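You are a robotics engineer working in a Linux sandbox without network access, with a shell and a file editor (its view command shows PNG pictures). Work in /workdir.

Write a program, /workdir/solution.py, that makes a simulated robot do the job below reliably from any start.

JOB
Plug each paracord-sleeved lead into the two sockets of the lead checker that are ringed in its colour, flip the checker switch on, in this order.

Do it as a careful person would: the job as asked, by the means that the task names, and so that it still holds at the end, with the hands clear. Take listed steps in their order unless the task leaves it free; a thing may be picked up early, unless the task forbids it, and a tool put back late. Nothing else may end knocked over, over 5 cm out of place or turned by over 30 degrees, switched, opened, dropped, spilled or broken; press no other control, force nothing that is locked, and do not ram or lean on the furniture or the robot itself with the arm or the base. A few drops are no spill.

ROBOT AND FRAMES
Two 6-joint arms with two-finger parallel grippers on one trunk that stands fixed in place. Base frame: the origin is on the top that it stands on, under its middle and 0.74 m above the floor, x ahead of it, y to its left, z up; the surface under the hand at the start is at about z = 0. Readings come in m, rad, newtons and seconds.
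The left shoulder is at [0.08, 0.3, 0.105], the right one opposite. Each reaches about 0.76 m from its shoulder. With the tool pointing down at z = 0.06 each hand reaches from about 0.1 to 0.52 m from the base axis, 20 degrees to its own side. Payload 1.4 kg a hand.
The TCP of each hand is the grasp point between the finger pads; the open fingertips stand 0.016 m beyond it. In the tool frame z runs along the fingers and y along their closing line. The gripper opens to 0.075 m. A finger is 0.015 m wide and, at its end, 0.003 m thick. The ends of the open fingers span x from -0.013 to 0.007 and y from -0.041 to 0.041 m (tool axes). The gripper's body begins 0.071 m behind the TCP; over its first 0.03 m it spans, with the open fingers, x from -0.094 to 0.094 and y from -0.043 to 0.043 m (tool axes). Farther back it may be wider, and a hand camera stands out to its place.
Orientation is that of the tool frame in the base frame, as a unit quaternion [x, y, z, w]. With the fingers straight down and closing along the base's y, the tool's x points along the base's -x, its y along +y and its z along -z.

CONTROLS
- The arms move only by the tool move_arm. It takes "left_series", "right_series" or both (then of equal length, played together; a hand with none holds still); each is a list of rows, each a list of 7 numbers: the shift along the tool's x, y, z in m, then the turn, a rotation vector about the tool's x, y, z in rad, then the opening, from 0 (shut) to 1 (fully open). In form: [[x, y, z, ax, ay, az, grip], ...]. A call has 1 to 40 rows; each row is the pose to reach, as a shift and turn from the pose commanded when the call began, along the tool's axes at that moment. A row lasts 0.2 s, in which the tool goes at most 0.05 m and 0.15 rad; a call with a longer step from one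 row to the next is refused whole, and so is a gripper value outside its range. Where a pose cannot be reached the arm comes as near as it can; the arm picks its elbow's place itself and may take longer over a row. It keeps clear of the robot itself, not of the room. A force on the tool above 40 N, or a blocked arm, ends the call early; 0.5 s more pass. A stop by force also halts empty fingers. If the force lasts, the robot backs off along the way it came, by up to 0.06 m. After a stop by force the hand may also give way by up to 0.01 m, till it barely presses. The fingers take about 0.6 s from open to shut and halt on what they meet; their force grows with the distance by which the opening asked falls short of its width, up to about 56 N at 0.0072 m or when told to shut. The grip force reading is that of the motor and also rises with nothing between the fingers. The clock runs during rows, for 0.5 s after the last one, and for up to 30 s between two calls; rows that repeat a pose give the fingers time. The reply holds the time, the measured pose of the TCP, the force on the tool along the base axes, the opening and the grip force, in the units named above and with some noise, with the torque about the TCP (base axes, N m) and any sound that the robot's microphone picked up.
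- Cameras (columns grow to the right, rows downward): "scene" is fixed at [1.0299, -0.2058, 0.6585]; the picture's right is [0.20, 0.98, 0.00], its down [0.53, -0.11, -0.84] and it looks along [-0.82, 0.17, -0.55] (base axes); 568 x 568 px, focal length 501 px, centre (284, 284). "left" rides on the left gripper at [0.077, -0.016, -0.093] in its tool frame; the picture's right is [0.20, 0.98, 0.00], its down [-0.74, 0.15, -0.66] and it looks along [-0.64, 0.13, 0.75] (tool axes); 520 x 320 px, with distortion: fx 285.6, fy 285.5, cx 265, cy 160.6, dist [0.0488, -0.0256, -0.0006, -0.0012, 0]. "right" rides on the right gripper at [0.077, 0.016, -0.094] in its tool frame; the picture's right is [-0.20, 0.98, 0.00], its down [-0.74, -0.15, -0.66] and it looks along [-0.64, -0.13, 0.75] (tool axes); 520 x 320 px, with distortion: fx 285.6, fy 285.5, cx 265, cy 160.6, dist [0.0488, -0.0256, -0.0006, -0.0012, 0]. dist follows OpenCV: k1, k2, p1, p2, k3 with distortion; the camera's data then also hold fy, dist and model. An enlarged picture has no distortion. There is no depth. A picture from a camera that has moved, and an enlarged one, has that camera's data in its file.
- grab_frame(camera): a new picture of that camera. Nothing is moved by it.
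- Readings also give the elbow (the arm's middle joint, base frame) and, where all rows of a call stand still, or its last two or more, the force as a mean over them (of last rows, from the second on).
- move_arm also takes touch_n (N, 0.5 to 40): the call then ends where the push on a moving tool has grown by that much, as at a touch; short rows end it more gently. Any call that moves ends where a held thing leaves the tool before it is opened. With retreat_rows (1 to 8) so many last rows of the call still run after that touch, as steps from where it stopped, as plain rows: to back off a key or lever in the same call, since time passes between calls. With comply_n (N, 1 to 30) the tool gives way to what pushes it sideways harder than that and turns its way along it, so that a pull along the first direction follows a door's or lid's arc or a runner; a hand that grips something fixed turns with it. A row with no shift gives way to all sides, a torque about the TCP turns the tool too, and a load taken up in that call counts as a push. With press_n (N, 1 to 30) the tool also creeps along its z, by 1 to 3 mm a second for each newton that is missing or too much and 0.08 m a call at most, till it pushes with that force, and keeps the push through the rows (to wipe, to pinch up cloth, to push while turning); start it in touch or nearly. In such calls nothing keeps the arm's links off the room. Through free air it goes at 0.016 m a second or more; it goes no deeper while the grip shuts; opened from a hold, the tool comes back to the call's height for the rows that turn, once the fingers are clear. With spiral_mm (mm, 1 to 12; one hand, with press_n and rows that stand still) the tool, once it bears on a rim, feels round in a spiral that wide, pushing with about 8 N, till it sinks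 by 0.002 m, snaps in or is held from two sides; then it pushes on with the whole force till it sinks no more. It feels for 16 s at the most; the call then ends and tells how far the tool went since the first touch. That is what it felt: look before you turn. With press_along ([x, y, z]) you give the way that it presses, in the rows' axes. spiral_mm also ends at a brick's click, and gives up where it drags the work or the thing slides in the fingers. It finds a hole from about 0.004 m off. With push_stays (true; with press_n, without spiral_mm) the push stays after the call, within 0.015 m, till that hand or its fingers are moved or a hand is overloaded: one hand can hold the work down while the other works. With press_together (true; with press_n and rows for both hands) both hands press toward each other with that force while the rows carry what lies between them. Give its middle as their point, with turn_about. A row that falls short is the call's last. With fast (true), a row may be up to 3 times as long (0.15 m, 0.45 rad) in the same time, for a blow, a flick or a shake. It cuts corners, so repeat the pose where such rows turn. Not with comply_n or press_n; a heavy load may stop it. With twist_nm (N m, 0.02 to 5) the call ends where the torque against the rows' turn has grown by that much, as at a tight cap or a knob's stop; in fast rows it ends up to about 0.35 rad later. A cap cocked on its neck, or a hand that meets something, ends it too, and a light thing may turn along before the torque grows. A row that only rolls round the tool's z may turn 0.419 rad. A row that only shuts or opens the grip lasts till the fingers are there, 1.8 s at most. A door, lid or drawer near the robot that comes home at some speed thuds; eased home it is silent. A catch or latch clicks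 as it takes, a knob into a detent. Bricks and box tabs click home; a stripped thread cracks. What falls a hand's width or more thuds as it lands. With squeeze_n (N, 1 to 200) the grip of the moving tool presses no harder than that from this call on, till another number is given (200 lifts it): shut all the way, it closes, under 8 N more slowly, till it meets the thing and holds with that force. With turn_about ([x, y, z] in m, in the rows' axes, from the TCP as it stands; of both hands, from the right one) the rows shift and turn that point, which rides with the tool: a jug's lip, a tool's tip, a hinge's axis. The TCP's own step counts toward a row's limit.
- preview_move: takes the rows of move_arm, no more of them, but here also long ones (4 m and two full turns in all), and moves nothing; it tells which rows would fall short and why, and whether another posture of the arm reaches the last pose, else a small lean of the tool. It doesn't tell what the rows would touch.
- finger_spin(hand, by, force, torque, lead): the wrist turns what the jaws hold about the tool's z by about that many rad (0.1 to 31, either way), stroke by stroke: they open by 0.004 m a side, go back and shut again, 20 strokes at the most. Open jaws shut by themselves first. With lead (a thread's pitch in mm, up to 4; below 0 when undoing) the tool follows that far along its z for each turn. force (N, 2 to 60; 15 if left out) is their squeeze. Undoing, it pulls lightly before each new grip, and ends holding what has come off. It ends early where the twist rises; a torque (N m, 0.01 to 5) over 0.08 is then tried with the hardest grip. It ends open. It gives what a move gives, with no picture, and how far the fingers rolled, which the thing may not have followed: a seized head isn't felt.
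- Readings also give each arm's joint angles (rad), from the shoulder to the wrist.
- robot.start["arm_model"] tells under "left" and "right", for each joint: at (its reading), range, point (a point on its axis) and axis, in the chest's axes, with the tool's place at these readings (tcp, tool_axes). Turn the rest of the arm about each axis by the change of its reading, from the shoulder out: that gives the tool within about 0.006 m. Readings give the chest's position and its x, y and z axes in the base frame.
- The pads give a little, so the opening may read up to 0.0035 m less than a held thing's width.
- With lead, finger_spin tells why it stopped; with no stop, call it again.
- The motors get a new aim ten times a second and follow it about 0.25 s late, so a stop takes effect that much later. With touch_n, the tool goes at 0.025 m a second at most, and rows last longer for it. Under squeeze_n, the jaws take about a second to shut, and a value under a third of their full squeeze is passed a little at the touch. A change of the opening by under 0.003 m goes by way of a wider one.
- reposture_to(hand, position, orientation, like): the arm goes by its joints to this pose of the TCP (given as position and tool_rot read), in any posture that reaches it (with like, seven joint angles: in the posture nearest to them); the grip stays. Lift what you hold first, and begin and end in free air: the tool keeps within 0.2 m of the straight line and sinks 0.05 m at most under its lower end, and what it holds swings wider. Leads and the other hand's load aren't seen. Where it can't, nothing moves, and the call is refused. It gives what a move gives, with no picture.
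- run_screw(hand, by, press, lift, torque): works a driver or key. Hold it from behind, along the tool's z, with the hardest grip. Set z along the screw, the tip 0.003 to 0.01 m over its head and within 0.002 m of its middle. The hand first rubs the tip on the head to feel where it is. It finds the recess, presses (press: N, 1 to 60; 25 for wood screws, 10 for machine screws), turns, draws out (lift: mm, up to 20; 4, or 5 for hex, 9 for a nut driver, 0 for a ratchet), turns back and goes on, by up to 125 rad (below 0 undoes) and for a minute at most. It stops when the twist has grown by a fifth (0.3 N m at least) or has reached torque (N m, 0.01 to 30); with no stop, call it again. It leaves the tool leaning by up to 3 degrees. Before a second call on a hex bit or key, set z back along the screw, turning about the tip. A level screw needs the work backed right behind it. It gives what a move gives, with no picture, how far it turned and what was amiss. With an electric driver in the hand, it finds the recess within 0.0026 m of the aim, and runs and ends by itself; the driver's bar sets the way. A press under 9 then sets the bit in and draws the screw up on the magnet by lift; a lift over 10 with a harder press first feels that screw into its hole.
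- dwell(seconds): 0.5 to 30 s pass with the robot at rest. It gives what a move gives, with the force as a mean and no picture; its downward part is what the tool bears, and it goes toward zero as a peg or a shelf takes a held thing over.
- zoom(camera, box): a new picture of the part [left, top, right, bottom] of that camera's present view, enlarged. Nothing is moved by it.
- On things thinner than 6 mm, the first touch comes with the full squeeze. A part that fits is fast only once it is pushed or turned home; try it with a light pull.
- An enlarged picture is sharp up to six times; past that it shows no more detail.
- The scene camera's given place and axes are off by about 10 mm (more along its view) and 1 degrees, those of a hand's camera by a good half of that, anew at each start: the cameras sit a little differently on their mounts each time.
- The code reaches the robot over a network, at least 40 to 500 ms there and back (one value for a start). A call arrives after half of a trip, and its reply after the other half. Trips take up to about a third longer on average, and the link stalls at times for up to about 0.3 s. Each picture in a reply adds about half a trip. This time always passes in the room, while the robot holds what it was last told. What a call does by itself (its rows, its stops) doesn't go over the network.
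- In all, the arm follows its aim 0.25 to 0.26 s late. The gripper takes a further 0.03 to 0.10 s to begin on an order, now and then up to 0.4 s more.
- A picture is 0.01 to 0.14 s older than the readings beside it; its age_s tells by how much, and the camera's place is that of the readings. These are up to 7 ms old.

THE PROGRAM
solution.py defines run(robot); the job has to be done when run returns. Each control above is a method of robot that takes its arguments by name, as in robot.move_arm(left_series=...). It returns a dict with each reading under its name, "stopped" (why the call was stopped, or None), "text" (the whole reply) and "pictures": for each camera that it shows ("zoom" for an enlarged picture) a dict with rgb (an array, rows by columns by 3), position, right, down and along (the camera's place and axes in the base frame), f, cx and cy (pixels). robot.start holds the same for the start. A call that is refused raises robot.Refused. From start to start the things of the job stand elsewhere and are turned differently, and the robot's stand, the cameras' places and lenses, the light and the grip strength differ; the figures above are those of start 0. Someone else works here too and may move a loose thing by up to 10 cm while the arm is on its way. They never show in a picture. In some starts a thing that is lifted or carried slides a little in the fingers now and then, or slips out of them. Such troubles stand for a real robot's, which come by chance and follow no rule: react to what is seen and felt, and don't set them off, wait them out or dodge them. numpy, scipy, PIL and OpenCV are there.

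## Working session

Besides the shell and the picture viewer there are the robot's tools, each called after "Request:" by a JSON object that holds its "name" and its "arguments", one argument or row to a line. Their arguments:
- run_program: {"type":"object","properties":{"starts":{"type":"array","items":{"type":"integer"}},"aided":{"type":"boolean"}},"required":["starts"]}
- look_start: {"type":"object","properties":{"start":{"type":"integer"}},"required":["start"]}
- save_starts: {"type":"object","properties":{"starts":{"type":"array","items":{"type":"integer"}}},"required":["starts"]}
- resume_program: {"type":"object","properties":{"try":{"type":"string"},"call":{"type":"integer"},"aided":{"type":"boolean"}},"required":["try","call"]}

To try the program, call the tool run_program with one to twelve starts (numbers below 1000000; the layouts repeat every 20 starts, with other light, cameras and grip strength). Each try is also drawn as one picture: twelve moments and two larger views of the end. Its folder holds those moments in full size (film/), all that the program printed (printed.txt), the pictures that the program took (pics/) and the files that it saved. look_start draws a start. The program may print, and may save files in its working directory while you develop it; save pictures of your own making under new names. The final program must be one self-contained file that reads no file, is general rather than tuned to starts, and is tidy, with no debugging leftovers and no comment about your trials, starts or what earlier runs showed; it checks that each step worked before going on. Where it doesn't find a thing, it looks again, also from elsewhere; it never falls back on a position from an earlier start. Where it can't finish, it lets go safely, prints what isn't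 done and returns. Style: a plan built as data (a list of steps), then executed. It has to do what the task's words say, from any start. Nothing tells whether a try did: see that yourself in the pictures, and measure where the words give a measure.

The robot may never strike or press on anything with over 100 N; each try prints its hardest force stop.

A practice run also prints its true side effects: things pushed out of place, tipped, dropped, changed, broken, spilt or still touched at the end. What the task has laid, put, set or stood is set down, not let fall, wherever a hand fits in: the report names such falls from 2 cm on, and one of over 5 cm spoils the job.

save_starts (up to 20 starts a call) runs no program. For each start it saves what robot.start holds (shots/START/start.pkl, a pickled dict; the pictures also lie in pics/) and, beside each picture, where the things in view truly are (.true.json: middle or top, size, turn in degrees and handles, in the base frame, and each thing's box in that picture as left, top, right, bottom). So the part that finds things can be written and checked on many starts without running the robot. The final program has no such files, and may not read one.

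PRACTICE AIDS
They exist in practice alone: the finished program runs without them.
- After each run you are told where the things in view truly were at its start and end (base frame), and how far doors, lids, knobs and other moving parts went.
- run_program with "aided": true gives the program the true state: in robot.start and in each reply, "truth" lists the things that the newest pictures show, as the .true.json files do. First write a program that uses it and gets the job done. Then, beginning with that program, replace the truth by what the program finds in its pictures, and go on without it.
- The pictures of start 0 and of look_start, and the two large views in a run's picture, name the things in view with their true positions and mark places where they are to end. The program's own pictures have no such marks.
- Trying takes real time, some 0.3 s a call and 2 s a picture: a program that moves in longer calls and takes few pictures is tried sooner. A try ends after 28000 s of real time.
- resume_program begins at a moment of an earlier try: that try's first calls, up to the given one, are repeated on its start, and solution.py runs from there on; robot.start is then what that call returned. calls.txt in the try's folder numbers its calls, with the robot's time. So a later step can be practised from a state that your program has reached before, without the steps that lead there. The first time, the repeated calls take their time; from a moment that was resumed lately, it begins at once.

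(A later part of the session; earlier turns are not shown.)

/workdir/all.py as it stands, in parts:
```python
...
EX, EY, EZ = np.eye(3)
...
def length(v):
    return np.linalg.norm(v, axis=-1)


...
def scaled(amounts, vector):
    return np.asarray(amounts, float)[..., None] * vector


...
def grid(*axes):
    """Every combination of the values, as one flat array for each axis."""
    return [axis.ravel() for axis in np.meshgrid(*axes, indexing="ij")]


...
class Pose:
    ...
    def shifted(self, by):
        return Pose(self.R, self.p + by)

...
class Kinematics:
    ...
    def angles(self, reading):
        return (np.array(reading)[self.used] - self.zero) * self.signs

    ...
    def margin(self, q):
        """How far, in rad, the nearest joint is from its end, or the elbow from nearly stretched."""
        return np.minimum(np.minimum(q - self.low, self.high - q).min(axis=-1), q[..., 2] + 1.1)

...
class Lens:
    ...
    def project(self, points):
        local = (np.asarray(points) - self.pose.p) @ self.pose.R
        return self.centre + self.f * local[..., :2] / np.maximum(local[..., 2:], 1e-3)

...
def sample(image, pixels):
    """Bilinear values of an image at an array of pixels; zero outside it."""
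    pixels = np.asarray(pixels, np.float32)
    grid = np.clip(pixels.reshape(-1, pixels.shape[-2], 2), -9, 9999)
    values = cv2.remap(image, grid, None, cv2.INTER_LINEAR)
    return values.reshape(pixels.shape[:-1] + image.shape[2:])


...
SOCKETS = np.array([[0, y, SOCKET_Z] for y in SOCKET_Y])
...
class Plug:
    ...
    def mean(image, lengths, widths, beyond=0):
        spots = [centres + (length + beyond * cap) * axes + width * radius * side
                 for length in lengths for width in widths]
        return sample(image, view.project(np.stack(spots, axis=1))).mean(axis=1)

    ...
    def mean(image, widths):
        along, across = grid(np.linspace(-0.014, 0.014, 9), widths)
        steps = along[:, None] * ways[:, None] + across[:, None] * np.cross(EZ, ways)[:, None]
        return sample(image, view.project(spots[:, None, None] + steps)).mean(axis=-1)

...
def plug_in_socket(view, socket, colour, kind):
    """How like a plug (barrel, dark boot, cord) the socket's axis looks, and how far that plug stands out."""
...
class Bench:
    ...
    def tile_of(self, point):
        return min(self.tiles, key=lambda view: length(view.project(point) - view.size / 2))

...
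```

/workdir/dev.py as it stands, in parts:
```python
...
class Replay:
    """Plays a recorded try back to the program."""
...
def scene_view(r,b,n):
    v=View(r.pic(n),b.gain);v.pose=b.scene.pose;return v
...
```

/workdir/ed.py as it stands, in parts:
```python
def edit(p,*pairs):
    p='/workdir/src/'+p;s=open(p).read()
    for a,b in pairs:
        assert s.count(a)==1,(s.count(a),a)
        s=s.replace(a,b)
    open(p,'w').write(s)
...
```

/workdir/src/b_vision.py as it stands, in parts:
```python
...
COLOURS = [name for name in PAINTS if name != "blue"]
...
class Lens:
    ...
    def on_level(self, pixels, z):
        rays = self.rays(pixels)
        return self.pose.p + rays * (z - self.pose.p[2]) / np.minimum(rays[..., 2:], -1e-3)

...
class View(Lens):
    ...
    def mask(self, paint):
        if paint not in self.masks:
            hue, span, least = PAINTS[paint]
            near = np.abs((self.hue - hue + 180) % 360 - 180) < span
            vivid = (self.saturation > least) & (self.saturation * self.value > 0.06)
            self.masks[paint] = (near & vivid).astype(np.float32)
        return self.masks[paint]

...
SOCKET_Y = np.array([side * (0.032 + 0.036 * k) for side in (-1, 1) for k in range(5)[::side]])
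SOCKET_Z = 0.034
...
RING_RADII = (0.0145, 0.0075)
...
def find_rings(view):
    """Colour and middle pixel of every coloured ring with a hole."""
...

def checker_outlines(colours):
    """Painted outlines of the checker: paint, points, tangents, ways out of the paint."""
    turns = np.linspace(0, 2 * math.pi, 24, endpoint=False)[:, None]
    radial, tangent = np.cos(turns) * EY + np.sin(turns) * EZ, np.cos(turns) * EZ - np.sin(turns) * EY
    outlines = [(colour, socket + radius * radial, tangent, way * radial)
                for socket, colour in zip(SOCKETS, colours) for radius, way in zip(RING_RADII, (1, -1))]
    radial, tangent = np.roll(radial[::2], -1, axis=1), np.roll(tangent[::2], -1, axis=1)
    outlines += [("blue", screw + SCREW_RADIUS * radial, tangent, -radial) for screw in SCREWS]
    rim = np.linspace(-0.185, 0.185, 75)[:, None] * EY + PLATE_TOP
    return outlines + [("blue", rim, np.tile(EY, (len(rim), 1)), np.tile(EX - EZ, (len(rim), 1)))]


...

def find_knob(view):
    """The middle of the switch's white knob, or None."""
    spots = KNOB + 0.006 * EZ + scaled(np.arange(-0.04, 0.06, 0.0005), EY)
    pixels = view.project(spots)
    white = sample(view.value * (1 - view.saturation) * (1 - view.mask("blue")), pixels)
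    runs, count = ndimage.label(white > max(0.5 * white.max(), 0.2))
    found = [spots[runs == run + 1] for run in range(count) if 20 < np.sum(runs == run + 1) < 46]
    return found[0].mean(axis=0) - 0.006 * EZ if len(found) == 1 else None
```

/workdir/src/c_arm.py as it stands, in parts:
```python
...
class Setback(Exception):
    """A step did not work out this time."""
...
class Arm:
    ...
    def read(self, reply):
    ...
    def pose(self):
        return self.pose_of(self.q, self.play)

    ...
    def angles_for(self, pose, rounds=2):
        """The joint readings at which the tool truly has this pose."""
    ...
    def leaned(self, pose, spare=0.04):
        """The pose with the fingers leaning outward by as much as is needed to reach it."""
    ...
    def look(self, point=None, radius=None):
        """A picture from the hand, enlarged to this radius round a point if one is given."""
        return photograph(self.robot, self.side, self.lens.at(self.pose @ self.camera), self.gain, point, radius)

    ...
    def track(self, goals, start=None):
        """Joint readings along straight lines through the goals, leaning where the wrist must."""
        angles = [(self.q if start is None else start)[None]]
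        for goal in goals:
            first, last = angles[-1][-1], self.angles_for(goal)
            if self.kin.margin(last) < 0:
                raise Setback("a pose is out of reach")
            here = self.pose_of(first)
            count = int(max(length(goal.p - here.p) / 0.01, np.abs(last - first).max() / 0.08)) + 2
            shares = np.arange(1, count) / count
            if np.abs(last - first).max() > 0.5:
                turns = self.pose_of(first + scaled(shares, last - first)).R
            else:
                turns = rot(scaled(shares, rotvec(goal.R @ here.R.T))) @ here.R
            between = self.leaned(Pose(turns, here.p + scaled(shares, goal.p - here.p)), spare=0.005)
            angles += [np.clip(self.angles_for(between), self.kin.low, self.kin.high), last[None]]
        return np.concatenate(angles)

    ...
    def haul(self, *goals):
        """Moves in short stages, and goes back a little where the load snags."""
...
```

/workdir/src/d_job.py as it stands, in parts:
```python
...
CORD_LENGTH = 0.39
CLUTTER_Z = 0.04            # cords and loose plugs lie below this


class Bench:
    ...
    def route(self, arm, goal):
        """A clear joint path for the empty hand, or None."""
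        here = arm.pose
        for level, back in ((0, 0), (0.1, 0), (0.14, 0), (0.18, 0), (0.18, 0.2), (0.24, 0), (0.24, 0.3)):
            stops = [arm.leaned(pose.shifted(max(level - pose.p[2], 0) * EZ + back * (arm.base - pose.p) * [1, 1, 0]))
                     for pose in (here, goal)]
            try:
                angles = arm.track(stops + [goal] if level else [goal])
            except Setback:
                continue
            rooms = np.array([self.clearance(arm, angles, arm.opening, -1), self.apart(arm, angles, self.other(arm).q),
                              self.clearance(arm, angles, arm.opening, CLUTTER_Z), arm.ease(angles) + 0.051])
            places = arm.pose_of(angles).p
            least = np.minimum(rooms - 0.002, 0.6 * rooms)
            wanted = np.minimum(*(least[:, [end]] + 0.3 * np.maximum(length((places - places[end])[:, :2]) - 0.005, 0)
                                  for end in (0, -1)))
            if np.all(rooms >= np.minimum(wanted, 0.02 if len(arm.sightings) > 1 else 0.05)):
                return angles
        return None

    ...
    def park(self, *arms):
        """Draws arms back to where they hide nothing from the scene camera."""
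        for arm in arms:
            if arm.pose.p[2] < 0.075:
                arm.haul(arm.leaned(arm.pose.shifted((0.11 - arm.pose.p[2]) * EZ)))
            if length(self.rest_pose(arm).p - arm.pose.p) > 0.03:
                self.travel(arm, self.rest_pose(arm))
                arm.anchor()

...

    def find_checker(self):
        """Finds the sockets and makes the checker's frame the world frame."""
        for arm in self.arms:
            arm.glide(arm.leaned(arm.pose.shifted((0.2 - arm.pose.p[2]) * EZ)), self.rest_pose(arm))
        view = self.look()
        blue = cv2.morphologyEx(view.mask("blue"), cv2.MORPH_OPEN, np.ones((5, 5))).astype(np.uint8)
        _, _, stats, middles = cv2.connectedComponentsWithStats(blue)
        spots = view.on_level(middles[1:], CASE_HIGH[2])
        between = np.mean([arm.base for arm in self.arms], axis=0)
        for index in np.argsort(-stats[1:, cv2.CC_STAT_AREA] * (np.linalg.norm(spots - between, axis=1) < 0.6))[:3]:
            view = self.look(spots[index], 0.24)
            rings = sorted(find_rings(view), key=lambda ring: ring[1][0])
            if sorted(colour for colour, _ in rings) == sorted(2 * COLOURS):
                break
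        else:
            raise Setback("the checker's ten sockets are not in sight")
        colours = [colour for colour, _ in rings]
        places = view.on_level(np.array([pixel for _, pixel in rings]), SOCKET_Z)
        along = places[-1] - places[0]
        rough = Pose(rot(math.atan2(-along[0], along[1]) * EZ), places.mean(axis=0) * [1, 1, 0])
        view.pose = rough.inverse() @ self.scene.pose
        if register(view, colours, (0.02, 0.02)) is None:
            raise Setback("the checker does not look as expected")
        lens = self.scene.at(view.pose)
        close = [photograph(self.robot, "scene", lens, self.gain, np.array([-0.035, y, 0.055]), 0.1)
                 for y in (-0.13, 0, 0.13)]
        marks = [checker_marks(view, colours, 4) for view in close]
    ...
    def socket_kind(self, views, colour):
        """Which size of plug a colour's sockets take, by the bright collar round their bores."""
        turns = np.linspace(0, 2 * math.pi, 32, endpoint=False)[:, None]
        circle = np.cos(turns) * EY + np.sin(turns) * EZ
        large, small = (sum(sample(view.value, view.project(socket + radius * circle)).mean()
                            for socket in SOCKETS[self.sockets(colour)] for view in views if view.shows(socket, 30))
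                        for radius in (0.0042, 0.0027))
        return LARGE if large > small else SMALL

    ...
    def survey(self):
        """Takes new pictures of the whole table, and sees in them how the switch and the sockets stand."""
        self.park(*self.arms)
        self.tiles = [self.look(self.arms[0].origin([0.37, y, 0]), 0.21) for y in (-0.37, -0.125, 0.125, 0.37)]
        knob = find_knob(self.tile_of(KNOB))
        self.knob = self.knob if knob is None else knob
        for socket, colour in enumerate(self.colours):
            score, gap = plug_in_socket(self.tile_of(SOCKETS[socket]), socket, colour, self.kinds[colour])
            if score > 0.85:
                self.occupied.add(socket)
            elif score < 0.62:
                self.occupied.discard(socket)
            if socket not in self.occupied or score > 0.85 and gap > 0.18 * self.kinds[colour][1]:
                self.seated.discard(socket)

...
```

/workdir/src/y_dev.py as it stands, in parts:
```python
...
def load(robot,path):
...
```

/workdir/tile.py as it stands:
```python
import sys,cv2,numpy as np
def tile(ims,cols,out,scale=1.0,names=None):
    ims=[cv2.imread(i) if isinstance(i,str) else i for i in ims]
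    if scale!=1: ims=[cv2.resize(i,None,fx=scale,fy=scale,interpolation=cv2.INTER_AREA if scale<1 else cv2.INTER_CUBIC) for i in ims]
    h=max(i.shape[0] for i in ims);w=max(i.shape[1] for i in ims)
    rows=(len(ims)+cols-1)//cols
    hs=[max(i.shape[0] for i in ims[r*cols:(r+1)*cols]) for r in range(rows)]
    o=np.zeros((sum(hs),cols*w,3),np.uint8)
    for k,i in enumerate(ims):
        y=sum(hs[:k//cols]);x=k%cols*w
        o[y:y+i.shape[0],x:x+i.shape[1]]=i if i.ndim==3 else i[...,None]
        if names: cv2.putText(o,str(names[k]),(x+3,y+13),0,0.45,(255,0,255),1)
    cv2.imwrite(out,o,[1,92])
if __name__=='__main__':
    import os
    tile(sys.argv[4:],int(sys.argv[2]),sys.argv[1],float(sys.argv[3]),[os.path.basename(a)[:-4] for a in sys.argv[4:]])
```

```bash
cd /workdir && cat src/f_plan.py src/y_dev.py src/z_exp4.py && cat dev.py lg.py pv.py ed.py && ls runs
```

```text
# ---------------------------------------------------------------- the plan

Step = collections.namedtuple("Step", "name action done tries")


def make_plan(job):
    def plugged(count):
        return lambda: len(COLOURS) - len(job.unplugged()) >= count

    def calibration(arm):
        return Step(f"calibrate the {arm.side} arm", lambda: job.learn_arm(arm), lambda: arm.corners is not None, 3)

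    return [Step("find the checker", job.find_checker, lambda: bool(job.tiles), 4),
            *map(calibration, job.arms),
            *(Step(f"plug lead {count} of {len(COLOURS)}", job.plug_an_end, plugged(count), 24)
              for count in range(1, len(COLOURS) + 1)),
            Step("switch the checker on", job.push_switch, job.switched_on, 4)]


def execute(step, job):
    """Tries a step till its check passes; returns None then, else what went wrong last."""
    trouble = "its check failed"
    for _ in range(step.tries):
        if step.done():
            break
        for action in (step.action, job.take_stock):
            try:
                action()
            except Setback as setback:
                trouble = str(setback)
    return None if step.done() else trouble


def run(robot):
    job = Job(robot)
    plan = make_plan(job)
    for index, step in enumerate(plan):
        trouble = execute(step, job)
        if trouble:
            print(f"Could not {step.name}: {trouble}.")
            print("Not done:", "; ".join(step.name for step in plan[index:]) + ".")
            print("Leads not plugged:", ", ".join(job.unplugged()) or "none")
            return
    print("All leads are plugged and the checker is on.")


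# ---- development harness
import pickle as _pickle, time as _time, traceback as _tb, os as _os
np.set_printoptions(precision=2,suppress=True,linewidth=200)
_LOG=None
def log(*a):
    if _LOG is None: print(*a)
    else: print(*a,file=_LOG,flush=True)
class Rec:
    def __init__(s,robot):
        s.r=robot;s.start=robot.start;s.Refused=robot.Refused;s.n=0;s.f=open('calls.pkl','wb');s.truth=robot.start.get('truth');s.clock=0
        _pickle.dump(dict(robot.start),s.f)
    def __getattr__(s,name):
        def call(**kw):
            s.n+=1
            try: r=getattr(s.r,name)(**kw)
            except s.r.Refused as e:
                _pickle.dump((name,kw,str(e)),s.f);log(s.n,'REFUSED',e);raise
            d=dict(r);d['pictures']={k:{a:b for a,b in p.items() if a!='rgb'} for k,p in r['pictures'].items()}
            _pickle.dump((name,kw,d),s.f);s.f.flush();s.last=r
            if r['pictures']: s.truth=r.get('truth')
            s.clock=r.get('clock',s.clock)
            if name!='zoom':
                x={k:v for k,v in r.items() if v is not None and not k.startswith(('left_','right_','chest','text','clock','truth','pictures')) and 'joints allow' not in k and 'so far' not in k}
                if x: log(f'  [{s.n}]',x)
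            return r
        return call
def harness(main):
    def run(robot):
        global _LOG,REC
        _LOG=open('log.txt','w');REC=Rec(robot);t=_time.time()
        try: main(REC)
        except Exception: log(_tb.format_exc());print('CRASH')
        log('real',_time.time()-t,'cpu',_time.process_time())
    return run
def save(b,name,**extra):
    d={k:v for k,v in b.__dict__.items() if k not in('robot','arms','tiles','tried')}
    arms=[{k:v for k,v in a.__dict__.items() if k not in('robot','kin')} for a in b.arms]
    def plain(o):
        if isinstance(o,(Pose,Lens,Plug)): return ('__obj__',type(o).__name__,plain(o.__dict__))
        if isinstance(o,dict): return {k:plain(v) for k,v in o.items()}
        if isinstance(o,(list,tuple)): return type(o)(plain(v) for v in o)
        return o
    _pickle.dump(plain((d,arms,extra,b.first_start if hasattr(b,'first_start') else dict(REC.start))),open(f'state_{name}.pkl','wb'));log('SAVED',name,'at call',REC.n)
def load(robot,path):
    def build(o):
        if isinstance(o,tuple) and len(o)==3 and isinstance(o[0],str) and o[0]=='__obj__':
            x=object.__new__(globals()[o[1]]);x.__dict__.update(build(o[2]))
            if o[1]=='Plug': x=Plug(x.colour,LARGE if x.radius>0.007 else SMALL,x.centre,x.axis)
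            return x
        if isinstance(o,dict): return {k:build(v) for k,v in o.items()}
        if isinstance(o,(list,tuple)): return type(o)(build(v) for v in o)
        return o
    d,arms,extra,first=build(_pickle.load(open(path,'rb')))
    now=robot.start;robot.start=first;b=Job(robot);b.__dict__.update(d);b.first_start=first
    for a,x in zip(b.arms,arms): a.__dict__.update(x)
    b.kinds={c:LARGE if k[0]>0.007 else SMALL for c,k in b.kinds.items()}
    return b,extra

def _fmt(o):
    if isinstance(o,Plug): return f'<{o.colour} c{(o.centre*1000).round(1)} yaw {np.degrees(o.yaw):.1f} up {np.degrees(np.arcsin(o.axis[2])):.1f} s{o.score:.2f}>'
    if isinstance(o,Arm): return o.side[0].upper()
    if isinstance(o,View): return 'view'
    if isinstance(o,Pose): return f'P{(o.p*1000).round(1)}'
    if isinstance(o,(list,tuple)): return '('+', '.join(_fmt(x) for x in o)+')'
    if isinstance(o,np.ndarray): return str((o*1000).round(1))
    if isinstance(o,(float,np.floating)): return '%.3g'%o
    if isinstance(o,Job): return ''
    if callable(o): return 'f'
    return str(o)
def trace(names):
    for name in names.split():
        owner=next((c for c in (Job,Arm) if hasattr(c,name)),None)
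        if owner is None and name not in globals(): continue
        def wrapit(f,name=name,owner=owner):
            def g(*a,**k):
                n=REC.n;b=a[1:] if owner is Job else a
                try: r=f(*a,**k)
                except Setback as e: log(f'{n}-{REC.n} {name}{_fmt(b)} SETBACK {e}');raise
                x=''
                if name in('check_hold',): x=f' {_fmt(b[0].held)} w {b[0].width*1000:.1f}'
                if name=='survey': x=f' occ {sorted(a[0].occupied-a[0].seated)} seated {len(a[0].seated)} knob {a[0].knob[1]*1000:.1f}'
                log(f'{n}-{REC.n} t{REC.clock:.0f} {name}{_fmt(b)} -> {_fmt(r)}{x}');return r
            return g
        if owner: setattr(owner,name,wrapit(getattr(owner,name)))
        else: globals()[name]=wrapit(globals()[name])

_run=run
def main(robot):
    trace("choose spot_plug approach pick check_hold put_down feel seat insert deliver next_lead survey let_go find_loose choose_drag drag press_home push_switch learn_arm find_checker free_hands laying_pose")
    stock=Job.take_stock
    def take_stock(b):
        stock(b)
        if all(a.corners is not None for a in b.arms): save(b,'cal' if not _os.path.exists('state_cal.pkl') else REC.n)
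    Job.take_stock=take_stock
    _run(robot)
run=harness(main)
import pickle,sys,time,json,glob
_s=''.join(open(f).read() for f in sorted(glob.glob('/workdir/src/[a-w]_*.py')));open('/workdir/all.py','w').write(_s);exec(compile(_s,'/workdir/all.py','exec'))
from tile import tile
np.set_printoptions(precision=4,suppress=True,linewidth=170)
def mkview(p,gain=np.ones(3)):
    p=dict(p)
    if p['rgb'].ndim<3:p['rgb']=cv2.imdecode(p['rgb'],1)
    v=View(p,gain);v.raw=np.ascontiguousarray(p['rgb'][...,::-1]);return v
def dots(im,px,col,r=0):
    for u in np.atleast_2d(px):
        if np.abs(u).max()<1e4: cv2.circle(im,(int(round(u[0])),int(round(u[1]))),r,col,-1)
ORDER='yellow teal red purple green purple yellow green red teal'.split()
KIND=dict(yellow=LARGE,red=LARGE,purple=LARGE,teal=SMALL,green=SMALL)
def true_plugs(T):
    o=[]
    for t in T:
        if t['name'].endswith(' plug'):
            c=t['name'].split()[0];k=KIND[c];a=heading(np.radians(t['yaw']+90))
            o.append(Plug(c,k,np.array(t['centre'])-a*(k[1]-0.010)/2,a))
    return o
class Replay:
    """Plays a recorded try back to the program."""
    class Refused(Exception): pass
    def __init__(s,d):
        d=glob.glob(f'/workdir/runs/{d}')[0];f=open(d+'/calls.pkl','rb');s.start=pickle.load(f);s.calls=[];s.n=0;s.dir=d;s.clock=0;s.truth=s.start.get('truth')
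        try:
            while True:s.calls.append(pickle.load(f))
        except EOFError: pass
        files=iter(sorted(glob.glob(d+'/pics/*_zoom.png'),key=lambda p:int(p.split('/')[-1].split('_')[0])))
        s.files={i+1:next(files,None) for i,c in enumerate(s.calls) if c[0]=='zoom' and not isinstance(c[2],str)}
    def pic(s,n): return dict(s.calls[n-1][2]['pictures']['zoom'],rgb=cv2.imread(s.files[n])[...,::-1])
    def __getattr__(s,name):
        def call(**kw):
            n,k,r=s.calls[s.n];s.n+=1
            assert n==name,(s.n,n,name)
            if isinstance(r,str): raise s.Refused(r)
            if n=='zoom': r=dict(r,pictures={'zoom':s.pic(s.n)});s.truth=r.get('truth')
            s.last=r;s.clock=r.get('clock',s.clock)
            return r
        return call
def bgr(v): return np.ascontiguousarray((np.clip(v.rgb,0,1)*255).astype(np.uint8)[...,::-1])
class Fake:
    Refused=KeyError
    def __init__(s,n): s.start=pickle.load(open(f'/workdir/shots/{n}/start.pkl','rb'))
def fake_bench(n):
    b=Job(Fake(n));T=json.load(open(glob.glob(f'/workdir/shots/{n}/pics/*scene.true.json')[0]))
    T=T if isinstance(T,list) else T['things']
    sw=[t for t in T if 'switch' in t['name']][0]['centre'];org=np.array([sw[0]+.0253,sw[1]-.02,0])
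    b.colours=ORDER;b.kinds=KIND
    for a in b.arms:
        a.origin=Pose(np.eye(3),-org);a.errors=ERROR_TERMS[:,0].copy()
        def send(angles,a=a,**k):
            a.q=angles[-1];a.reading=a.kin.forward(a.q);a.sent=angles
        a.send=send;a.glide(a.leaned(a.pose.shifted((0.2 - a.pose.p[2]) * EZ)), b.rest_pose(a))
    return b,[p.moved(b.arms[0].origin) for p in true_plugs(T)]
def jac(kin,q):
    L=kin.links(q);p=kin.forward(q).p
    ax=np.array([l.R@a for l,a in zip(L,kin.axes)]);pt=np.array([l(x) for l,x in zip(L,kin.points)])
    return np.hstack([np.cross(ax,p-pt),ax]).T
def moves(run,side,lo,hi):
    r=Replay(run);st=r.start if 'arm_model' in r.start else Fake(0).start
    class R: start=st
    a=Arm(R,side)
    for i,(n,k,rep) in enumerate(r.calls,1):
        if isinstance(rep,str) or f'{side}_position' not in rep: continue
        before=a.reading;q0=a.q;a.read(rep)
        if lo<=i<=hi:
            row=np.array(k.get(f'{side}_series',[[0]*7])[-1],float)
            cmd=before@Pose(rot(row[3:6]),row[:3]);w=np.r_[rep.get(f'{side}_mean force',rep[f'{side}_ft_force']),rep[f'{side}_ft_torque']]
            yield dict(i=i,name=n,opts={x:y for x,y in k.items() if 'series' not in x},q0=q0,q=a.q,qc=a.kin.solve(cmd),lag=cmd.p-a.reading.p,moved=a.reading.p-before.p,w=w,tau=jac(a.kin,a.q).T@w,rep=rep,kin=a.kin)
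exec(open('/workdir/src/y_dev.py').read())
np.set_printoptions(precision=2,suppress=True,linewidth=200)
def seek(r,b,n):
    """set the replay just before call n"""
    for nm,k,rep in r.calls[:n-1]:
        for a in b.arms:
            if f'{a.side}_series' in k and not isinstance(rep,str): a.read(rep);a.aim=a.q
    r.n=n-1
def draw(v,p,col=(0,0,255),im=None):
    im=bgr(v) if im is None else im
    dots(im,v.project(p.outline(v.pose.p)[0]),col);dots(im,v.project(p.tip),col,1);return im
def show(tag,p): print(tag,'c',p.centre*1000,'ax',p.axis*1000,'tip',p.tip*1000,'score %.2f'%p.score)
def chain(run):
    """joint readings and commanded aims of every move"""
    r=Replay(run);b,_=load(r,r.dir+'/state_cal.pkl');arms=[Arm(r,s) for s in SIDES];out=[]
    for a,c in zip(arms,b.arms): a.errors=c.errors;a.origin=c.origin;a.cmd=a.kin.forward(a.q)
    for i,(n,k,rep) in enumerate(r.calls,1):
        for a in arms:
            if f'{a.side}_series' in k and not isinstance(rep,str):
                row=np.array(k[f'{a.side}_series'][-1],float);a.cmd=a.cmd@Pose(rot(row[3:6]),row[:3]);a.read(rep)
                if rep['stopped']: a.cmd=a.kin.forward(a.q)
                a.aim=a.kin.solve(a.cmd)
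                import copy;x=copy.copy(a);x.i=i;x.rep=rep;out.append(x)
    return out
def parse_plugs(s):
    o=[]
    for c,v,y,u,sc in re.findall(r'<(\w+) c\[([^\]]*)\] yaw (\S+) up (\S+) s(\S+?)>',s):
        y,u=np.radians([float(y),float(u)]);p=Plug(c,KIND[c],np.array(v.split(),float)/1000,heading(y)*np.cos(u)+np.sin(u)*EZ);p.score=float(sc);o.append(p)
    return o
def holds(run):
    r=Replay(run);b,_=load(r,r.dir+'/state_cal.pkl');first=True
    for l in open(r.dir+'/log.txt'):
        if ' approach(' in l: first=True
        m=re.match(r'\d+-(\d+) t\d+ check_hold\((.)\).* w (\S+)',l)
        if m:
            a=b.arms['LR'.index(m[2])];v=View(r.pic(int(m[1])),a.gain);v.pose=a.camera
            yield int(m[1]),a,v,parse_plugs(l)[-1],float(m[3])/1000,first;first=False
def scene_view(r,b,n):
    v=View(r.pic(n),b.gain);v.pose=b.scene.pose;return v
fmt=_fmt
def stock(run,n):
    """the job as it stood after the survey that ended at call n"""
    r=Replay(run);b,_=load(r,r.dir+f'/state_{n}.pkl')
    if n=='cal': n=int(re.search(r'SAVED cal at call (\d+)',open(r.dir+'/log.txt').read())[1])
    b.tiles=[scene_view(r,b,k) for k in sorted(k for k in r.files if k<=n)[-4:]];r.n=n
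    return r,b
import sys,re,glob
# lg.py run [lo hi] : compact log; without range only a summary and the troubles
def sh(s):
    s=re.sub(r'\[\s+','[',s);s=re.sub(r'\s+',' ',s);s=s.replace(' ]',']').replace('. ',' ').replace('.]',']').replace('-> None ','').replace(' yaw ',' y').replace(' up ',' u');return s
for f in sorted(glob.glob(f'/workdir/runs/{sys.argv[1]}/log.txt')):
    full=len(sys.argv)>3;lo,hi=(int(sys.argv[2]),int(sys.argv[3])) if full else (0,1e9)
    out=[f.split('/')[-2]+':'];n=0;feels=[];last=None
    for l in open(f):
        m=re.match(r'(\d+)-(\d+) (t\d+ )?(\w+)(.*)',l)
        if m: n=int(m[2])
        if not lo<=n<=hi: continue
        if not m:
            if l.startswith('real'): out.append(' real %.0f'%float(l.split()[1]))
            elif "{'heard': 'snap'}" not in l and 'SAVED' not in l and "{'stops so" not in l: out.append(' {'+sh(l)[:150]+'}')
            continue
        name,rest=m[4],m[5];res=rest.split('->')[-1]
        if name=='feel':
            if not feels or n-feels[-1][0]>1: feels.append((n,res))
            else: feels[-1]=(n,feels[-1][1])
            continue
        if 'SETBACK' in rest:
            t=rest.split('SETBACK')[1][:70]
            if last!=(n,t): out.append(f' !{n} {name}:'+t.replace(' the ',' ')+';')
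            last=(n,t)
            if name=='insert': feels=[]
            continue
        if name=='insert': out.append(f' x{len(feels)}');feels=[]
        elif not full:
            if name=='choose':
                k=re.search(r'\((.), <(\w).*(\d)\)',res);out.append(' |'+(''.join(k.groups()) if k else 'none'))
            elif name in('put_down','drag','press_home','push_switch','anchor'): out.append(f' {n}:{name}')
        elif name=='choose': out.append(f'\n{n} {m[3]}'+sh(res))
        elif name=='check_hold': out.append(f' |{n} h'+sh(re.sub(r'<\w+ c','',res.replace('None',''))))
        elif name in('spot_plug',): out.append(f' |{n} see'+sh(re.sub(r'<\w+ c','',res)).replace(', view',''))
        elif name in('approach',): out.append(' g'+sh(res.split('>,')[-1]))
        elif name not in('find_loose','pick','seat','deliver','let_go','free_hands','next_lead'): out.append(f' |{n} {name}'+sh(rest)[:150])
    print(''.join(out))
import sys;from dev import *
# pv.py run cols scale calls...
r=Replay(sys.argv[1]);ns=[]
for a in sys.argv[4:]:
    if '-' in a: lo,hi=map(int,a.split('-'));ns+=[n for n in range(lo,hi+1) if n in r.files]
    else: ns.append(int(a))
tile([r.files[n] for n in ns],int(sys.argv[2]),'v/a.jpg',float(sys.argv[3]),ns)
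def edit(p,*pairs):
    p='/workdir/src/'+p;s=open(p).read()
    for a,b in pairs:
        assert s.count(a)==1,(s.count(a),a)
        s=s.replace(a,b)
    open(p,'w').write(s)
def swap(p,name,new):
    """replace a whole def by name"""
    import ast
    p='/workdir/src/'+p;s=open(p).read();L=s.split('\n')
    n=[x for x in ast.walk(ast.parse(s)) if isinstance(x,ast.FunctionDef) and x.name==name];assert len(n)==1,(name,len(n))
    L[n[0].lineno-1:n[0].end_lineno]=new.strip('\n').split('\n');open(p,'w').write('\n'.join(L))
002_start0
003_start0
003_start2
003_start3
003_start5
004_start13
005_start0
005_start2
006_start0
006_start2
007_start0
007_start2
008_start0
009_start0
010_start0
010_start2
010_start3
011_start1
011_start2
011_start3
011_start4
011_start5
011_start6
011_start7
011_start8
012_start10
012_start11
012_start12
012_start14
012_start15
012_start16
012_start17
012_start18
012_start19
012_start22
012_start33
012_start9
```

View /workdir/start0/pics/000_scene.png

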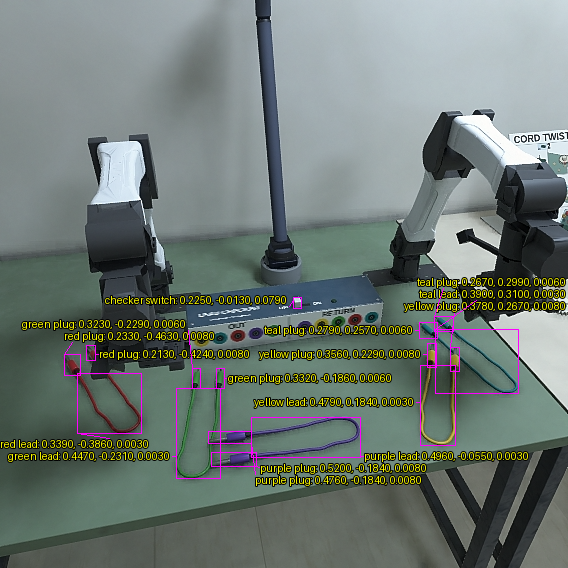

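```bash
cd /workdir && python3 lg.py '012_*' && ls runs/012_start22 runs/012_start22/pics | head -40
```

```text
012_start10: |Rp5 x1 |Rp3 x1 |Rg4 x1 |Rg7 x1 |Ly6 x1 |Ly0 x1 |Lt9 x1 |Lt1 x1 |none !432 drag: left hand has no clear way; |none !458 drag: left hand has no clear way; |none !484 drag: left hand has no clear way; |Lt1 !507 spot_plug: teal plug is not to be seen where it was; |Rt1 !530 spot_plug: teal plug is not to be seen where it was; |none !556 drag: left hand has no clear way; |Rt1 !571 spot_plug: teal plug is not to be seen where it was; |Lt1 !586 spot_plug: teal plug is not to be seen where it was; |none !612 drag: left hand has no clear way; |none !638 drag: left hand has no clear way; |none !664 drag: left hand has no clear way; |Lt1 !690 spot_plug: teal plug is not to be seen where it was; |none !716 drag: left hand has no clear way; |Rt1 !731 spot_plug: teal plug is not to be seen where it was; |none !757 drag: left hand has no clear way; |none !783 drag: left hand has no clear way; |Rt1 !798 spot_plug: teal plug is not to be seen where it was; |Rt1 !813 spot_plug: teal plug is not to be seen where it was; |none !842 drag: fingers did not close on teal cord alone; |none !876 drag: left hand's load snagged; |none !902 choose_drag: neither a teal plug nor its cord lies where a hand can take it; |none !922 choose_drag: neither a teal plug nor its cord lies where a hand can take it; real 1502
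012_start11: |Rp5 x1 |Rp3 x1 |Rg4 x1 |Rg7 x1 |Ly6 x1 |Ly0 x1 |Rr2 x1 |Rr8 x1 |Lt9 x1 |Lt1 x1 { [503] {'heard': 'click'} } 504:push_switch real 1109
012_start12: |Rp5 x1 |Rp3 x1 |Rg4 x1 |Rg7 x1 |Rr2 x1 |Rr8 x1 |Ly6 x1 |Ly0 x1 |Lt9 x1 |Lt1 !495 insert: a pose is out of reach; 510:put_down |Lt1 x1 { [573] {'heard': 'click'} } 574:push_switch real 1171
012_start14: |Rp5 x1 |Rp3 x1 |Rg4 x1 |Rg7 x1 |Ly6 x1 |Ry0 x1 |Lt9 x1 |Lt1 x2 |Rr2 !466 seat: red plug did not snap home; 476:put_down |Rr2 x1 { [519] {'stopped': 'stopped in row 5 (right hand): the force on the tool passed its limit at 58 N (the readings are from after the stop); the commande} !519 survey: right arm stopped early (stopped in row 5 (right hand): force; |Rr8 x1 { [573] {'heard': 'click'} } 574:push_switch real 1319
012_start15: |Rp5 !87 pick: fingers took more than purple plug, or took it askew; |Lp5 !103 deliver: purple plug needs another grip; 112:put_down |Lp5 x1 |Rp3 !167 deliver: purple plug needs another grip; 192:put_down |Lp3 x1 |Rg4 x1 |Rg7 x1 |Ly6 x1 |Ly0 x1 |Lt9 x1 |Lt1 x1 |Rr2 x1 |Rr8 !564 deliver: right hand's load snagged; 574:put_down { [577] {'heard': 'thud'} } |Lr8 x1 { [635] {'heard': 'click'} } 636:push_switch real 1372
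012_start16: |Rp5 x1 |Rp3 x1 |Rg4 x1 |Rg7 x1 |Ly6 x1 |Ly0 x1 |Lt9 x1 |Lt1 x1 |Rr2 x1 |Rr8 x1 { [504] {'heard': 'click'} } 505:push_switch real 989
012_start17: |Rp5 x1 |Rp3 x1 |Rg4 x1 |Rg7 x1 |Rr2 x1 |Rr8 x1 |Ly6 x1 |Ly0 x1 |Lt9 x2 |Lt1 x1 { [517] {'heard': 'click'} } 518:push_switch real 948
012_start18: |Rp5 x3 |Rp3 x1 |Rg4 x1 |Rg7 x1 |Ly6 x1 |Ly0 x1 |Rr2 x2 |Rr8 x1 |Lt9 x1 |Lt1 x1 { [511] {'heard': 'click'} } 512:push_switch real 1103
012_start19: |Rp5 x1 |Rp3 x1 |Rg4 x1 |Rg7 x1 |Rr2 x1 |Rr8 x1 |Ly6 x1 |Ly0 x1 |Lt9 x1 |Lt1 x1 { [501] {'heard': 'click'} } 502:push_switch real 1025
012_start22: !6 find_checker: checker's ten sockets are not in sight; !12 find_checker: checker's ten sockets are not in sight; !18 find_checker: checker's ten sockets are not in sight; !24 find_checker: checker's ten sockets are not in sight; real 18
012_start33: |Rp5 x1 |Rp3 x1 |Rg4 x1 |Rg7 x1 |Ly6 x1 |Ry0 x1 |Rr2 x1 |Rr8 x1 |Lt9 x1 |Lt1 x1 { [507] {'heard': 'click'} } 508:push_switch real 943
012_start9: |Lp5 x1 |Lp3 x1 |Rg4 x1 |Rg7 x1 |Ly6 !310 seat: yellow plug did not snap home; 319:put_down |Ry6 x1 |Ly0 x1 |Lt9 x1 |Lt1 x1 |Rr2 x1 |Rr8 x1 { [595] {'heard': 'click'} } 596:push_switch real 1148
runs/012_start22:
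calls.pkl
calls.txt
film
film.png
log.txt
pics
printed.txt
solution.py

runs/012_start22/pics:
000_left.json
000_left.png
000_right.json
000_right.png
000_scene.json
000_scene.png
004_zoom.json
004_zoom.png
005_zoom.json
005_zoom.png
006_zoom.json
006_zoom.png
007_zoom.json
007_zoom.png
010_zoom.json
010_zoom.png
011_zoom.json
011_zoom.png
012_zoom.json
012_zoom.png
013_zoom.json
013_zoom.png
017_zoom.json
017_zoom.png
018_zoom.json
018_zoom.png
019_zoom.json
019_zoom.png
020_zoom.json
```

```bash
cd /workdir && python3 pv.py 012_start22 3 0.6 1-12 && ls shots | tr '\n' ' '
```

```text
0 1 10 11 12 13 14 15 16 17 18 19 2 3 4 5 6 7 8 9 
```

View /workdir/v/a.jpg

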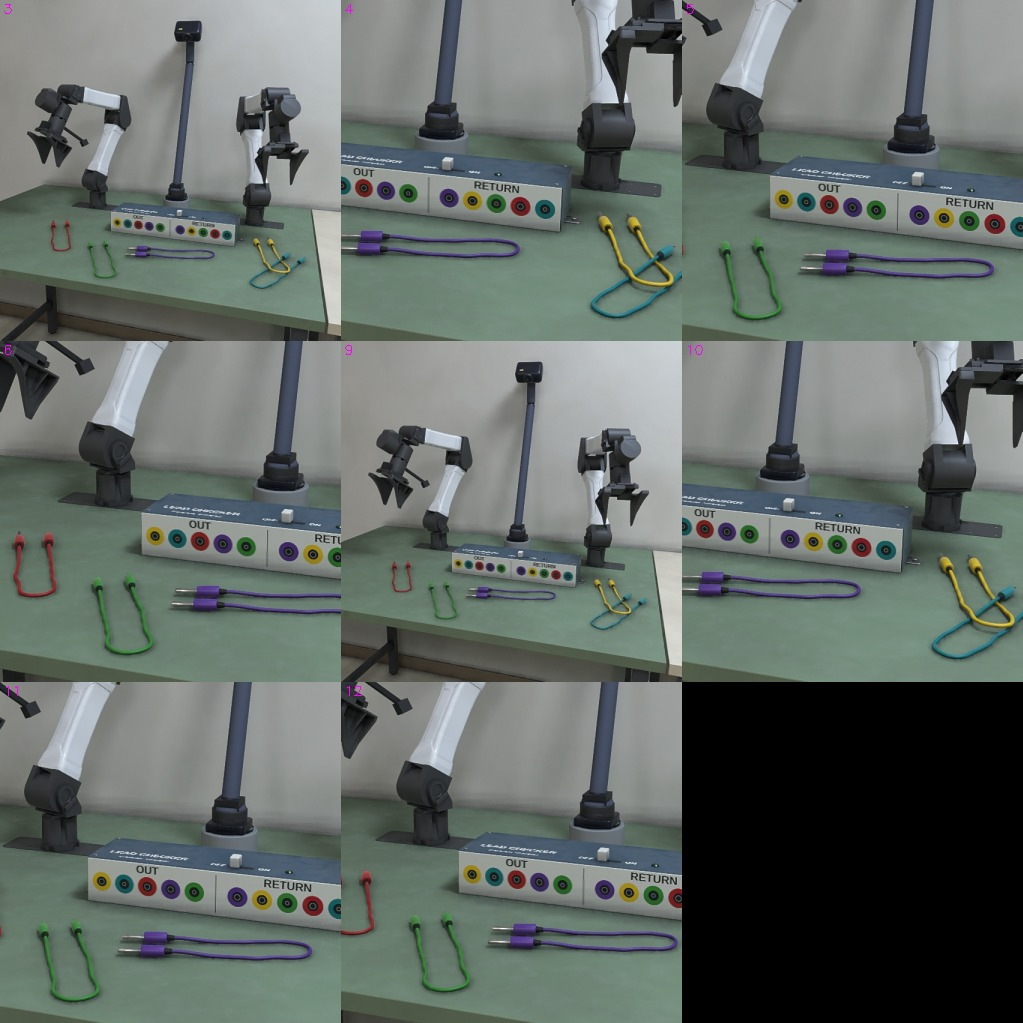

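```bash
cd /workdir && cat > t50.py <<'E'
from dev import *
import multiprocessing as mp,os
def one(d):
    run=d.split('/')[-1];out=[]
    if not os.path.exists(d+'/state_cal.pkl'): return out
    r=Replay(run)
    for f in glob.glob(d+'/state_[0-9]*.pkl'):
        n=int(f.split('_')[-1][:-4])
        if run=='012_start10' and n>420: continue
        b,_=load(r,f);b.tiles=[scene_view(r,b,k) for k in sorted(k for k in r.files if k<=n)[-4:]]
        ys,zs=grid(*[np.linspace(-0.0035,0.0035,7)]*2)
        for s,c in enumerate(b.colours):
            v=b.tile_of(SOCKETS[s]);sc,gap=plug_in_socket(v,s,c,b.kinds[c])
            bare=1-sample(v.leads,v.project(SOCKETS[s]+scaled(ys,EY)+scaled(zs,EZ))).mean()
            out.append((run,n,s,s in b.occupied,sc,gap,bare))
    return out
R=sum(mp.Pool(8).map(one,sorted(glob.glob('runs/01[12]_*'))),[])
for occ in (0,1):
    x=np.array([r[4:] for r in R if r[3]==occ]);print(occ,len(x));print(np.percentile(x*[1,1000,1],[0,1,5,50,95,99,100],axis=0).T)
print([r for r in R if r[3] and (r[6]>0.3 or r[4]<0.7)][:30])
print([r for r in R if not r[3] and (r[6]<0.5 or r[4]>0.7)][:30])
E
nproc; python3 t50.py
```

```text
2
0 960
[[ 0.45  0.46  0.47  0.5   0.55  0.57  0.58]
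 [-1.75 -1.5  -0.75  0.28  2.25  4.    6.5 ]
 [ 0.14  0.98  0.99  1.    1.    1.    1.  ]]
1 1440
[[ 0.76  0.88  0.97  0.99  1.    1.    1.  ]
 [-3.75 -2.75 -2.25 -0.75  0.25  1.15  8.25]
 [ 0.    0.    0.    0.    0.    0.    0.36]]
[('012_start14', 336, 3, True, np.float32(0.8503255), np.float64(-0.0015), np.float32(0.35889667)), ('012_start14', 372, 3, True, np.float32(0.8503255), np.float64(-0.0015), np.float32(0.35889667))]
[('012_start10', 414, 1, False, np.float32(0.5040365), np.float64(0.006500000000000001), np.float32(0.13512439)), ('012_start14', 336, 1, False, np.float32(0.48832464), np.float64(-0.0002499999999999999), np.float32(0.34831393)), ('012_start14', 372, 1, False, np.float32(0.49919704), np.float64(-0.0005), np.float32(0.34831393))]
```

```bash
cd /workdir && cat > e1.py <<'E'
from ed import *
# --- finding the checker by its rings
edit('b_vision.py',('''def checker_outlines(colours):''','''def circle(count):
    """Unit vectors all round the sockets' axis."""
    turns = np.linspace(0, 2 * math.pi, count, endpoint=False)
    return scaled(np.cos(turns), EY) + scaled(np.sin(turns), EZ)


def socket_row(view):
    """The ten sockets' places that best explain the rings in a picture from the front, or None."""
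    pixels = np.array(sorted(tuple(pixel) for _, pixel in find_rings(view)))
    if len(pixels) < 6:
        return None
    best, most = None, 5
    for first, last in itertools.combinations(view.on_level(pixels, SOCKET_Z), 2):
        for low, high in itertools.combinations(SOCKET_Y, 2):
            if abs(length(last - first) / (high - low) - 1) < 0.2:
                row = first + scaled((SOCKET_Y - low) / (high - low), last - first)
                misses = length(view.project(row)[:, None] - pixels).min(axis=1)
                hits = np.sum(np.exp(-(misses / 4) ** 2))
                best, most = (row, hits) if hits > most else (best, most)
    return best


def ring_colour(view, place):
    pixels = view.project(place + np.mean(RING_RADII) * circle(24))
    return max(COLOURS, key=lambda colour: sample(view.mask(colour), pixels).sum())


def checker_outlines(colours):'''),
('''    turns = np.linspace(0, 2 * math.pi, 24, endpoint=False)[:, None]
    radial, tangent = np.cos(turns) * EY + np.sin(turns) * EZ, np.cos(turns) * EZ - np.sin(turns) * EY
''','''    radial = circle(24)
    tangent = np.cross(EX, radial)
'''),
('''def find_knob(view):''','''def bore_shows(view, socket):
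    """Whether a socket's middle is to be seen, with no plug or cord before it."""
    return sample(view.leads, view.project(SOCKETS[socket] + 0.0035 * circle(12))).mean() < 0.4


def find_knob(view):'''))
s=open('src/d_job.py').read()
a=s.index('        view = self.look()\n        blue');b=s.index('        along = places[-1] - places[0]')
s=s[:a]+'        view, places, colours = self.sight_sockets()\n'+s[b:];open('src/d_job.py','w').write(s)
edit('d_job.py',('''    def find_checker(self):''','''    def sight_sockets(self):
        """Scans the table for the sockets; returns a picture of all ten, their rough places and their colours."""
        for x, y in itertools.product((0.25, 0.5), (0, 0.2, -0.2, 0.4, -0.4)):
            view = self.look(np.array([x, y, SOCKET_Z]), 0.28)
            places = socket_row(view)
            if places is not None:
                view = self.look(places.mean(axis=0), 0.24)
                places = socket_row(view)
            colours = [] if places is None else [ring_colour(view, place) for place in places]
            if sorted(colours) == sorted(2 * COLOURS):
                return view, places, colours
        raise Setback("the checker's ten sockets are not in sight")

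    def find_checker(self):'''),
('''        turns = np.linspace(0, 2 * math.pi, 32, endpoint=False)[:, None]
        circle = np.cos(turns) * EY + np.sin(turns) * EZ
        large, small = (sum(sample(view.value, view.project(socket + radius * circle)).mean()''',
'''        large, small = (sum(sample(view.value, view.project(socket + radius * circle(32))).mean()'''),
('''            score, gap = plug_in_socket(self.tile_of(SOCKETS[socket]), socket, colour, self.kinds[colour])
''','''            view = self.tile_of(SOCKETS[socket])
            score, gap = plug_in_socket(view, socket, colour, self.kinds[colour])
'''),
('elif score < 0.62:','elif score < 0.62 and bore_shows(view, socket):'),
('''CLUTTER_Z = 0.04            # cords and loose plugs lie below this
''','''CLUTTER_Z = 0.04            # loose leads lie below this
CRUISE_Z = 0.17             # a hand at this height passes over the arches of plugged leads
'''),
('''            if arm.pose.p[2] < 0.075:
                arm.haul(arm.leaned(arm.pose.shifted((0.11 - arm.pose.p[2]) * EZ)))
''','''            if arm.pose.p[2] < CRUISE_Z - 0.03:
                arm.haul(arm.leaned(arm.pose.shifted((CRUISE_Z - arm.pose.p[2]) * EZ)))
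'''),
('''        for level, back in ((0, 0), (0.1, 0), (0.14, 0), (0.18, 0), (0.18, 0.2), (0.24, 0), (0.24, 0.3)):
''','''        detours = [(CRUISE_Z, 0), (CRUISE_Z, 0.2), (0.24, 0), (0.24, 0.3)]
        if not self.occupied or length((goal.p - here.p)[:2]) < 0.05:
            detours = [(0, 0), (0.1, 0), (0.14, 0)] + detours
        for level, back in detours:
'''))
edit('c_arm.py',('''            if self.kin.margin(last) < 0:
                raise Setback("a pose is out of reach")
''','''            if self.kin.margin(last) < -0.02:
                raise Setback("a pose is out of reach")
'''),
('''            angles += [np.clip(self.angles_for(between), self.kin.low, self.kin.high), last[None]]
''','''            angles.append(np.clip(np.vstack([self.angles_for(between), last]), self.kin.low, self.kin.high))
'''))
E
python3 e1.py; python3 lg.py 012_start10 400 440; python3 lg.py 012_start15 75 200;  python3 lg.py 012_start15 535 600
```

```text
012_start10: x1 |414 survey() occ [] seated 7 knob 22.8
430 t678  None |430 choose_drag(teal, ()) -> (L, <teal c[77.6 -5.5 6] y-135.0 u-0.0 s1.00>, [26 147.7 0]) !432 drag: left hand has no clear way; |440 survey() occ [] seated 7 knob 22.8
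012_start15: |76 survey() occ [] seated 0 knob 22.3
76 t198  (R, <purple c[187.8 -30.2 7.5] y-83.6 u0.8 s0.91>, (0, -0.14, -0.349, 0.008), 5) |78 see ([189.1 -30.6 7.5] y-84.3 u0.0 s0.88>) |80 see ([190 -28.4 7.5] y-84.1 u-0.0 s0.89>) g (0, -0.209, -0.209, 0.002)) |84 h [0.5 -0.5 15.5] y-0.0 u-11.5 s0.70> w 13.2 !87 pick: fingers took more than purple plug, or took it askew; |95 survey() occ [] seated 0 knob 22.3
95 t234  (L, <purple c[189.1 -28 7.5] y-82.8 u0.8 s0.90>, (3.14, 0, -0.14, 0.002), 5) |97 see ([188.7 -26.5 7.5] y-83.9 u-0.0 s0.64>) |99 see ([190.3 -27.3 7.5] y-83.6 u-0.0 s0.71>) g (3.14, 0, -0.14, 0.002)) |103 h [-4.8 0 11.2] y180.0 u8.3 s0.54> w 13.5 !103 deliver: purple plug needs another grip; |103 laying_pose(L) -> P[124.8 -15.9 18.9] |112 put_down(L) -> None |121 survey() occ [] seated 0 knob 22.3
121 t280  (L, <purple c[121.8 -18.4 7.5] y-118.1 u0.4 s1.00>, (0, 0, 0, 0.002), 5) |123 see ([122.2 -19 7.5] y-119.1 u0.0 s0.89>) |125 see ([122 -19.3 7.5] y-119.0 u0.0 s0.89>) g (0, 0, 0, 0.002)) |129 h [2.8 -0.1 11.8] y0.0 u-0.9 s0.68> w 13.6 |136 h [2.6 -0.1 12] y-0.0 u-1.1 s0.65> w 13.6 x1 |159 survey() occ [] seated 1 knob 22.3
159 t342  (R, <purple c[231.2 -73.1 7.5] y-84.6 u0.6 s0.93>, (3.14, 0.14, 0.0698, 0.002), 3) |161 see ([231.8 -73.1 7.5] y-85.7 u-0.0 s0.74>) |163 see ([232.6 -73.2 7.5] y-85.2 u-0.0 s0.87>) g (3.14, 0.14, 0.0698, 0.002)) |167 h [-2.9 -0.4 13.4] y180.0 u-4.3 s0.67> w 13.6 !167 deliver: purple plug needs another grip; |167 laying_pose(R) -> P[121.6 -1 22.1] |192 put_down(R) -> None |200 survey() occ [] seated 1 knob 22.3
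200 t406  (L, <purple c[194 -28.9 7.5] y27.3 u1.3 s0.96>, (0, 0, 0, 0.002), 3)
012_start15: x1 |547 survey() occ [] seated 9 knob 22.3
547 t944  (R, <red c[147.3 -242 7.5] y-92.0 u-1.7 s0.93>, (0, 0, -0.0698, 0.002), 8) |549 see ([148.7 -242.6 7.5] y-90.2 u0.0 s0.88>) |551 see ([149.6 -242.3 7.5] y-90.1 u-0.0 s0.89>) g (0, 0, 0, 0.002)) |555 h [1.7 -0.3 10.4] y-0.0 u-0.8 s0.69> w 13.7 !564 deliver: right hand's load snagged; |564 laying_pose(R) -> P[141.3 -299.2 18.9] |574 put_down(R) -> None { [577] {'heard': 'thud'} } |582 survey() occ [] seated 9 knob 22.3
582 t1000  (L, <red c[28.9 -278.4 7.5] y-152.4 u-1.4 s0.95>, (0, -0.279, 0, 0.002), 8) |584 see ([27.5 -276.9 7.5] y-151.3 u0.0 s0.80>) |586 see ([27.1 -279.2 7.5] y-151.3 u0.0 s0.88>) g (0, -0.279, 0, 0.002)) |590 h [1.3 -0.1 14.7] y0.0 u-0.4 s0.71> w 13.4
```

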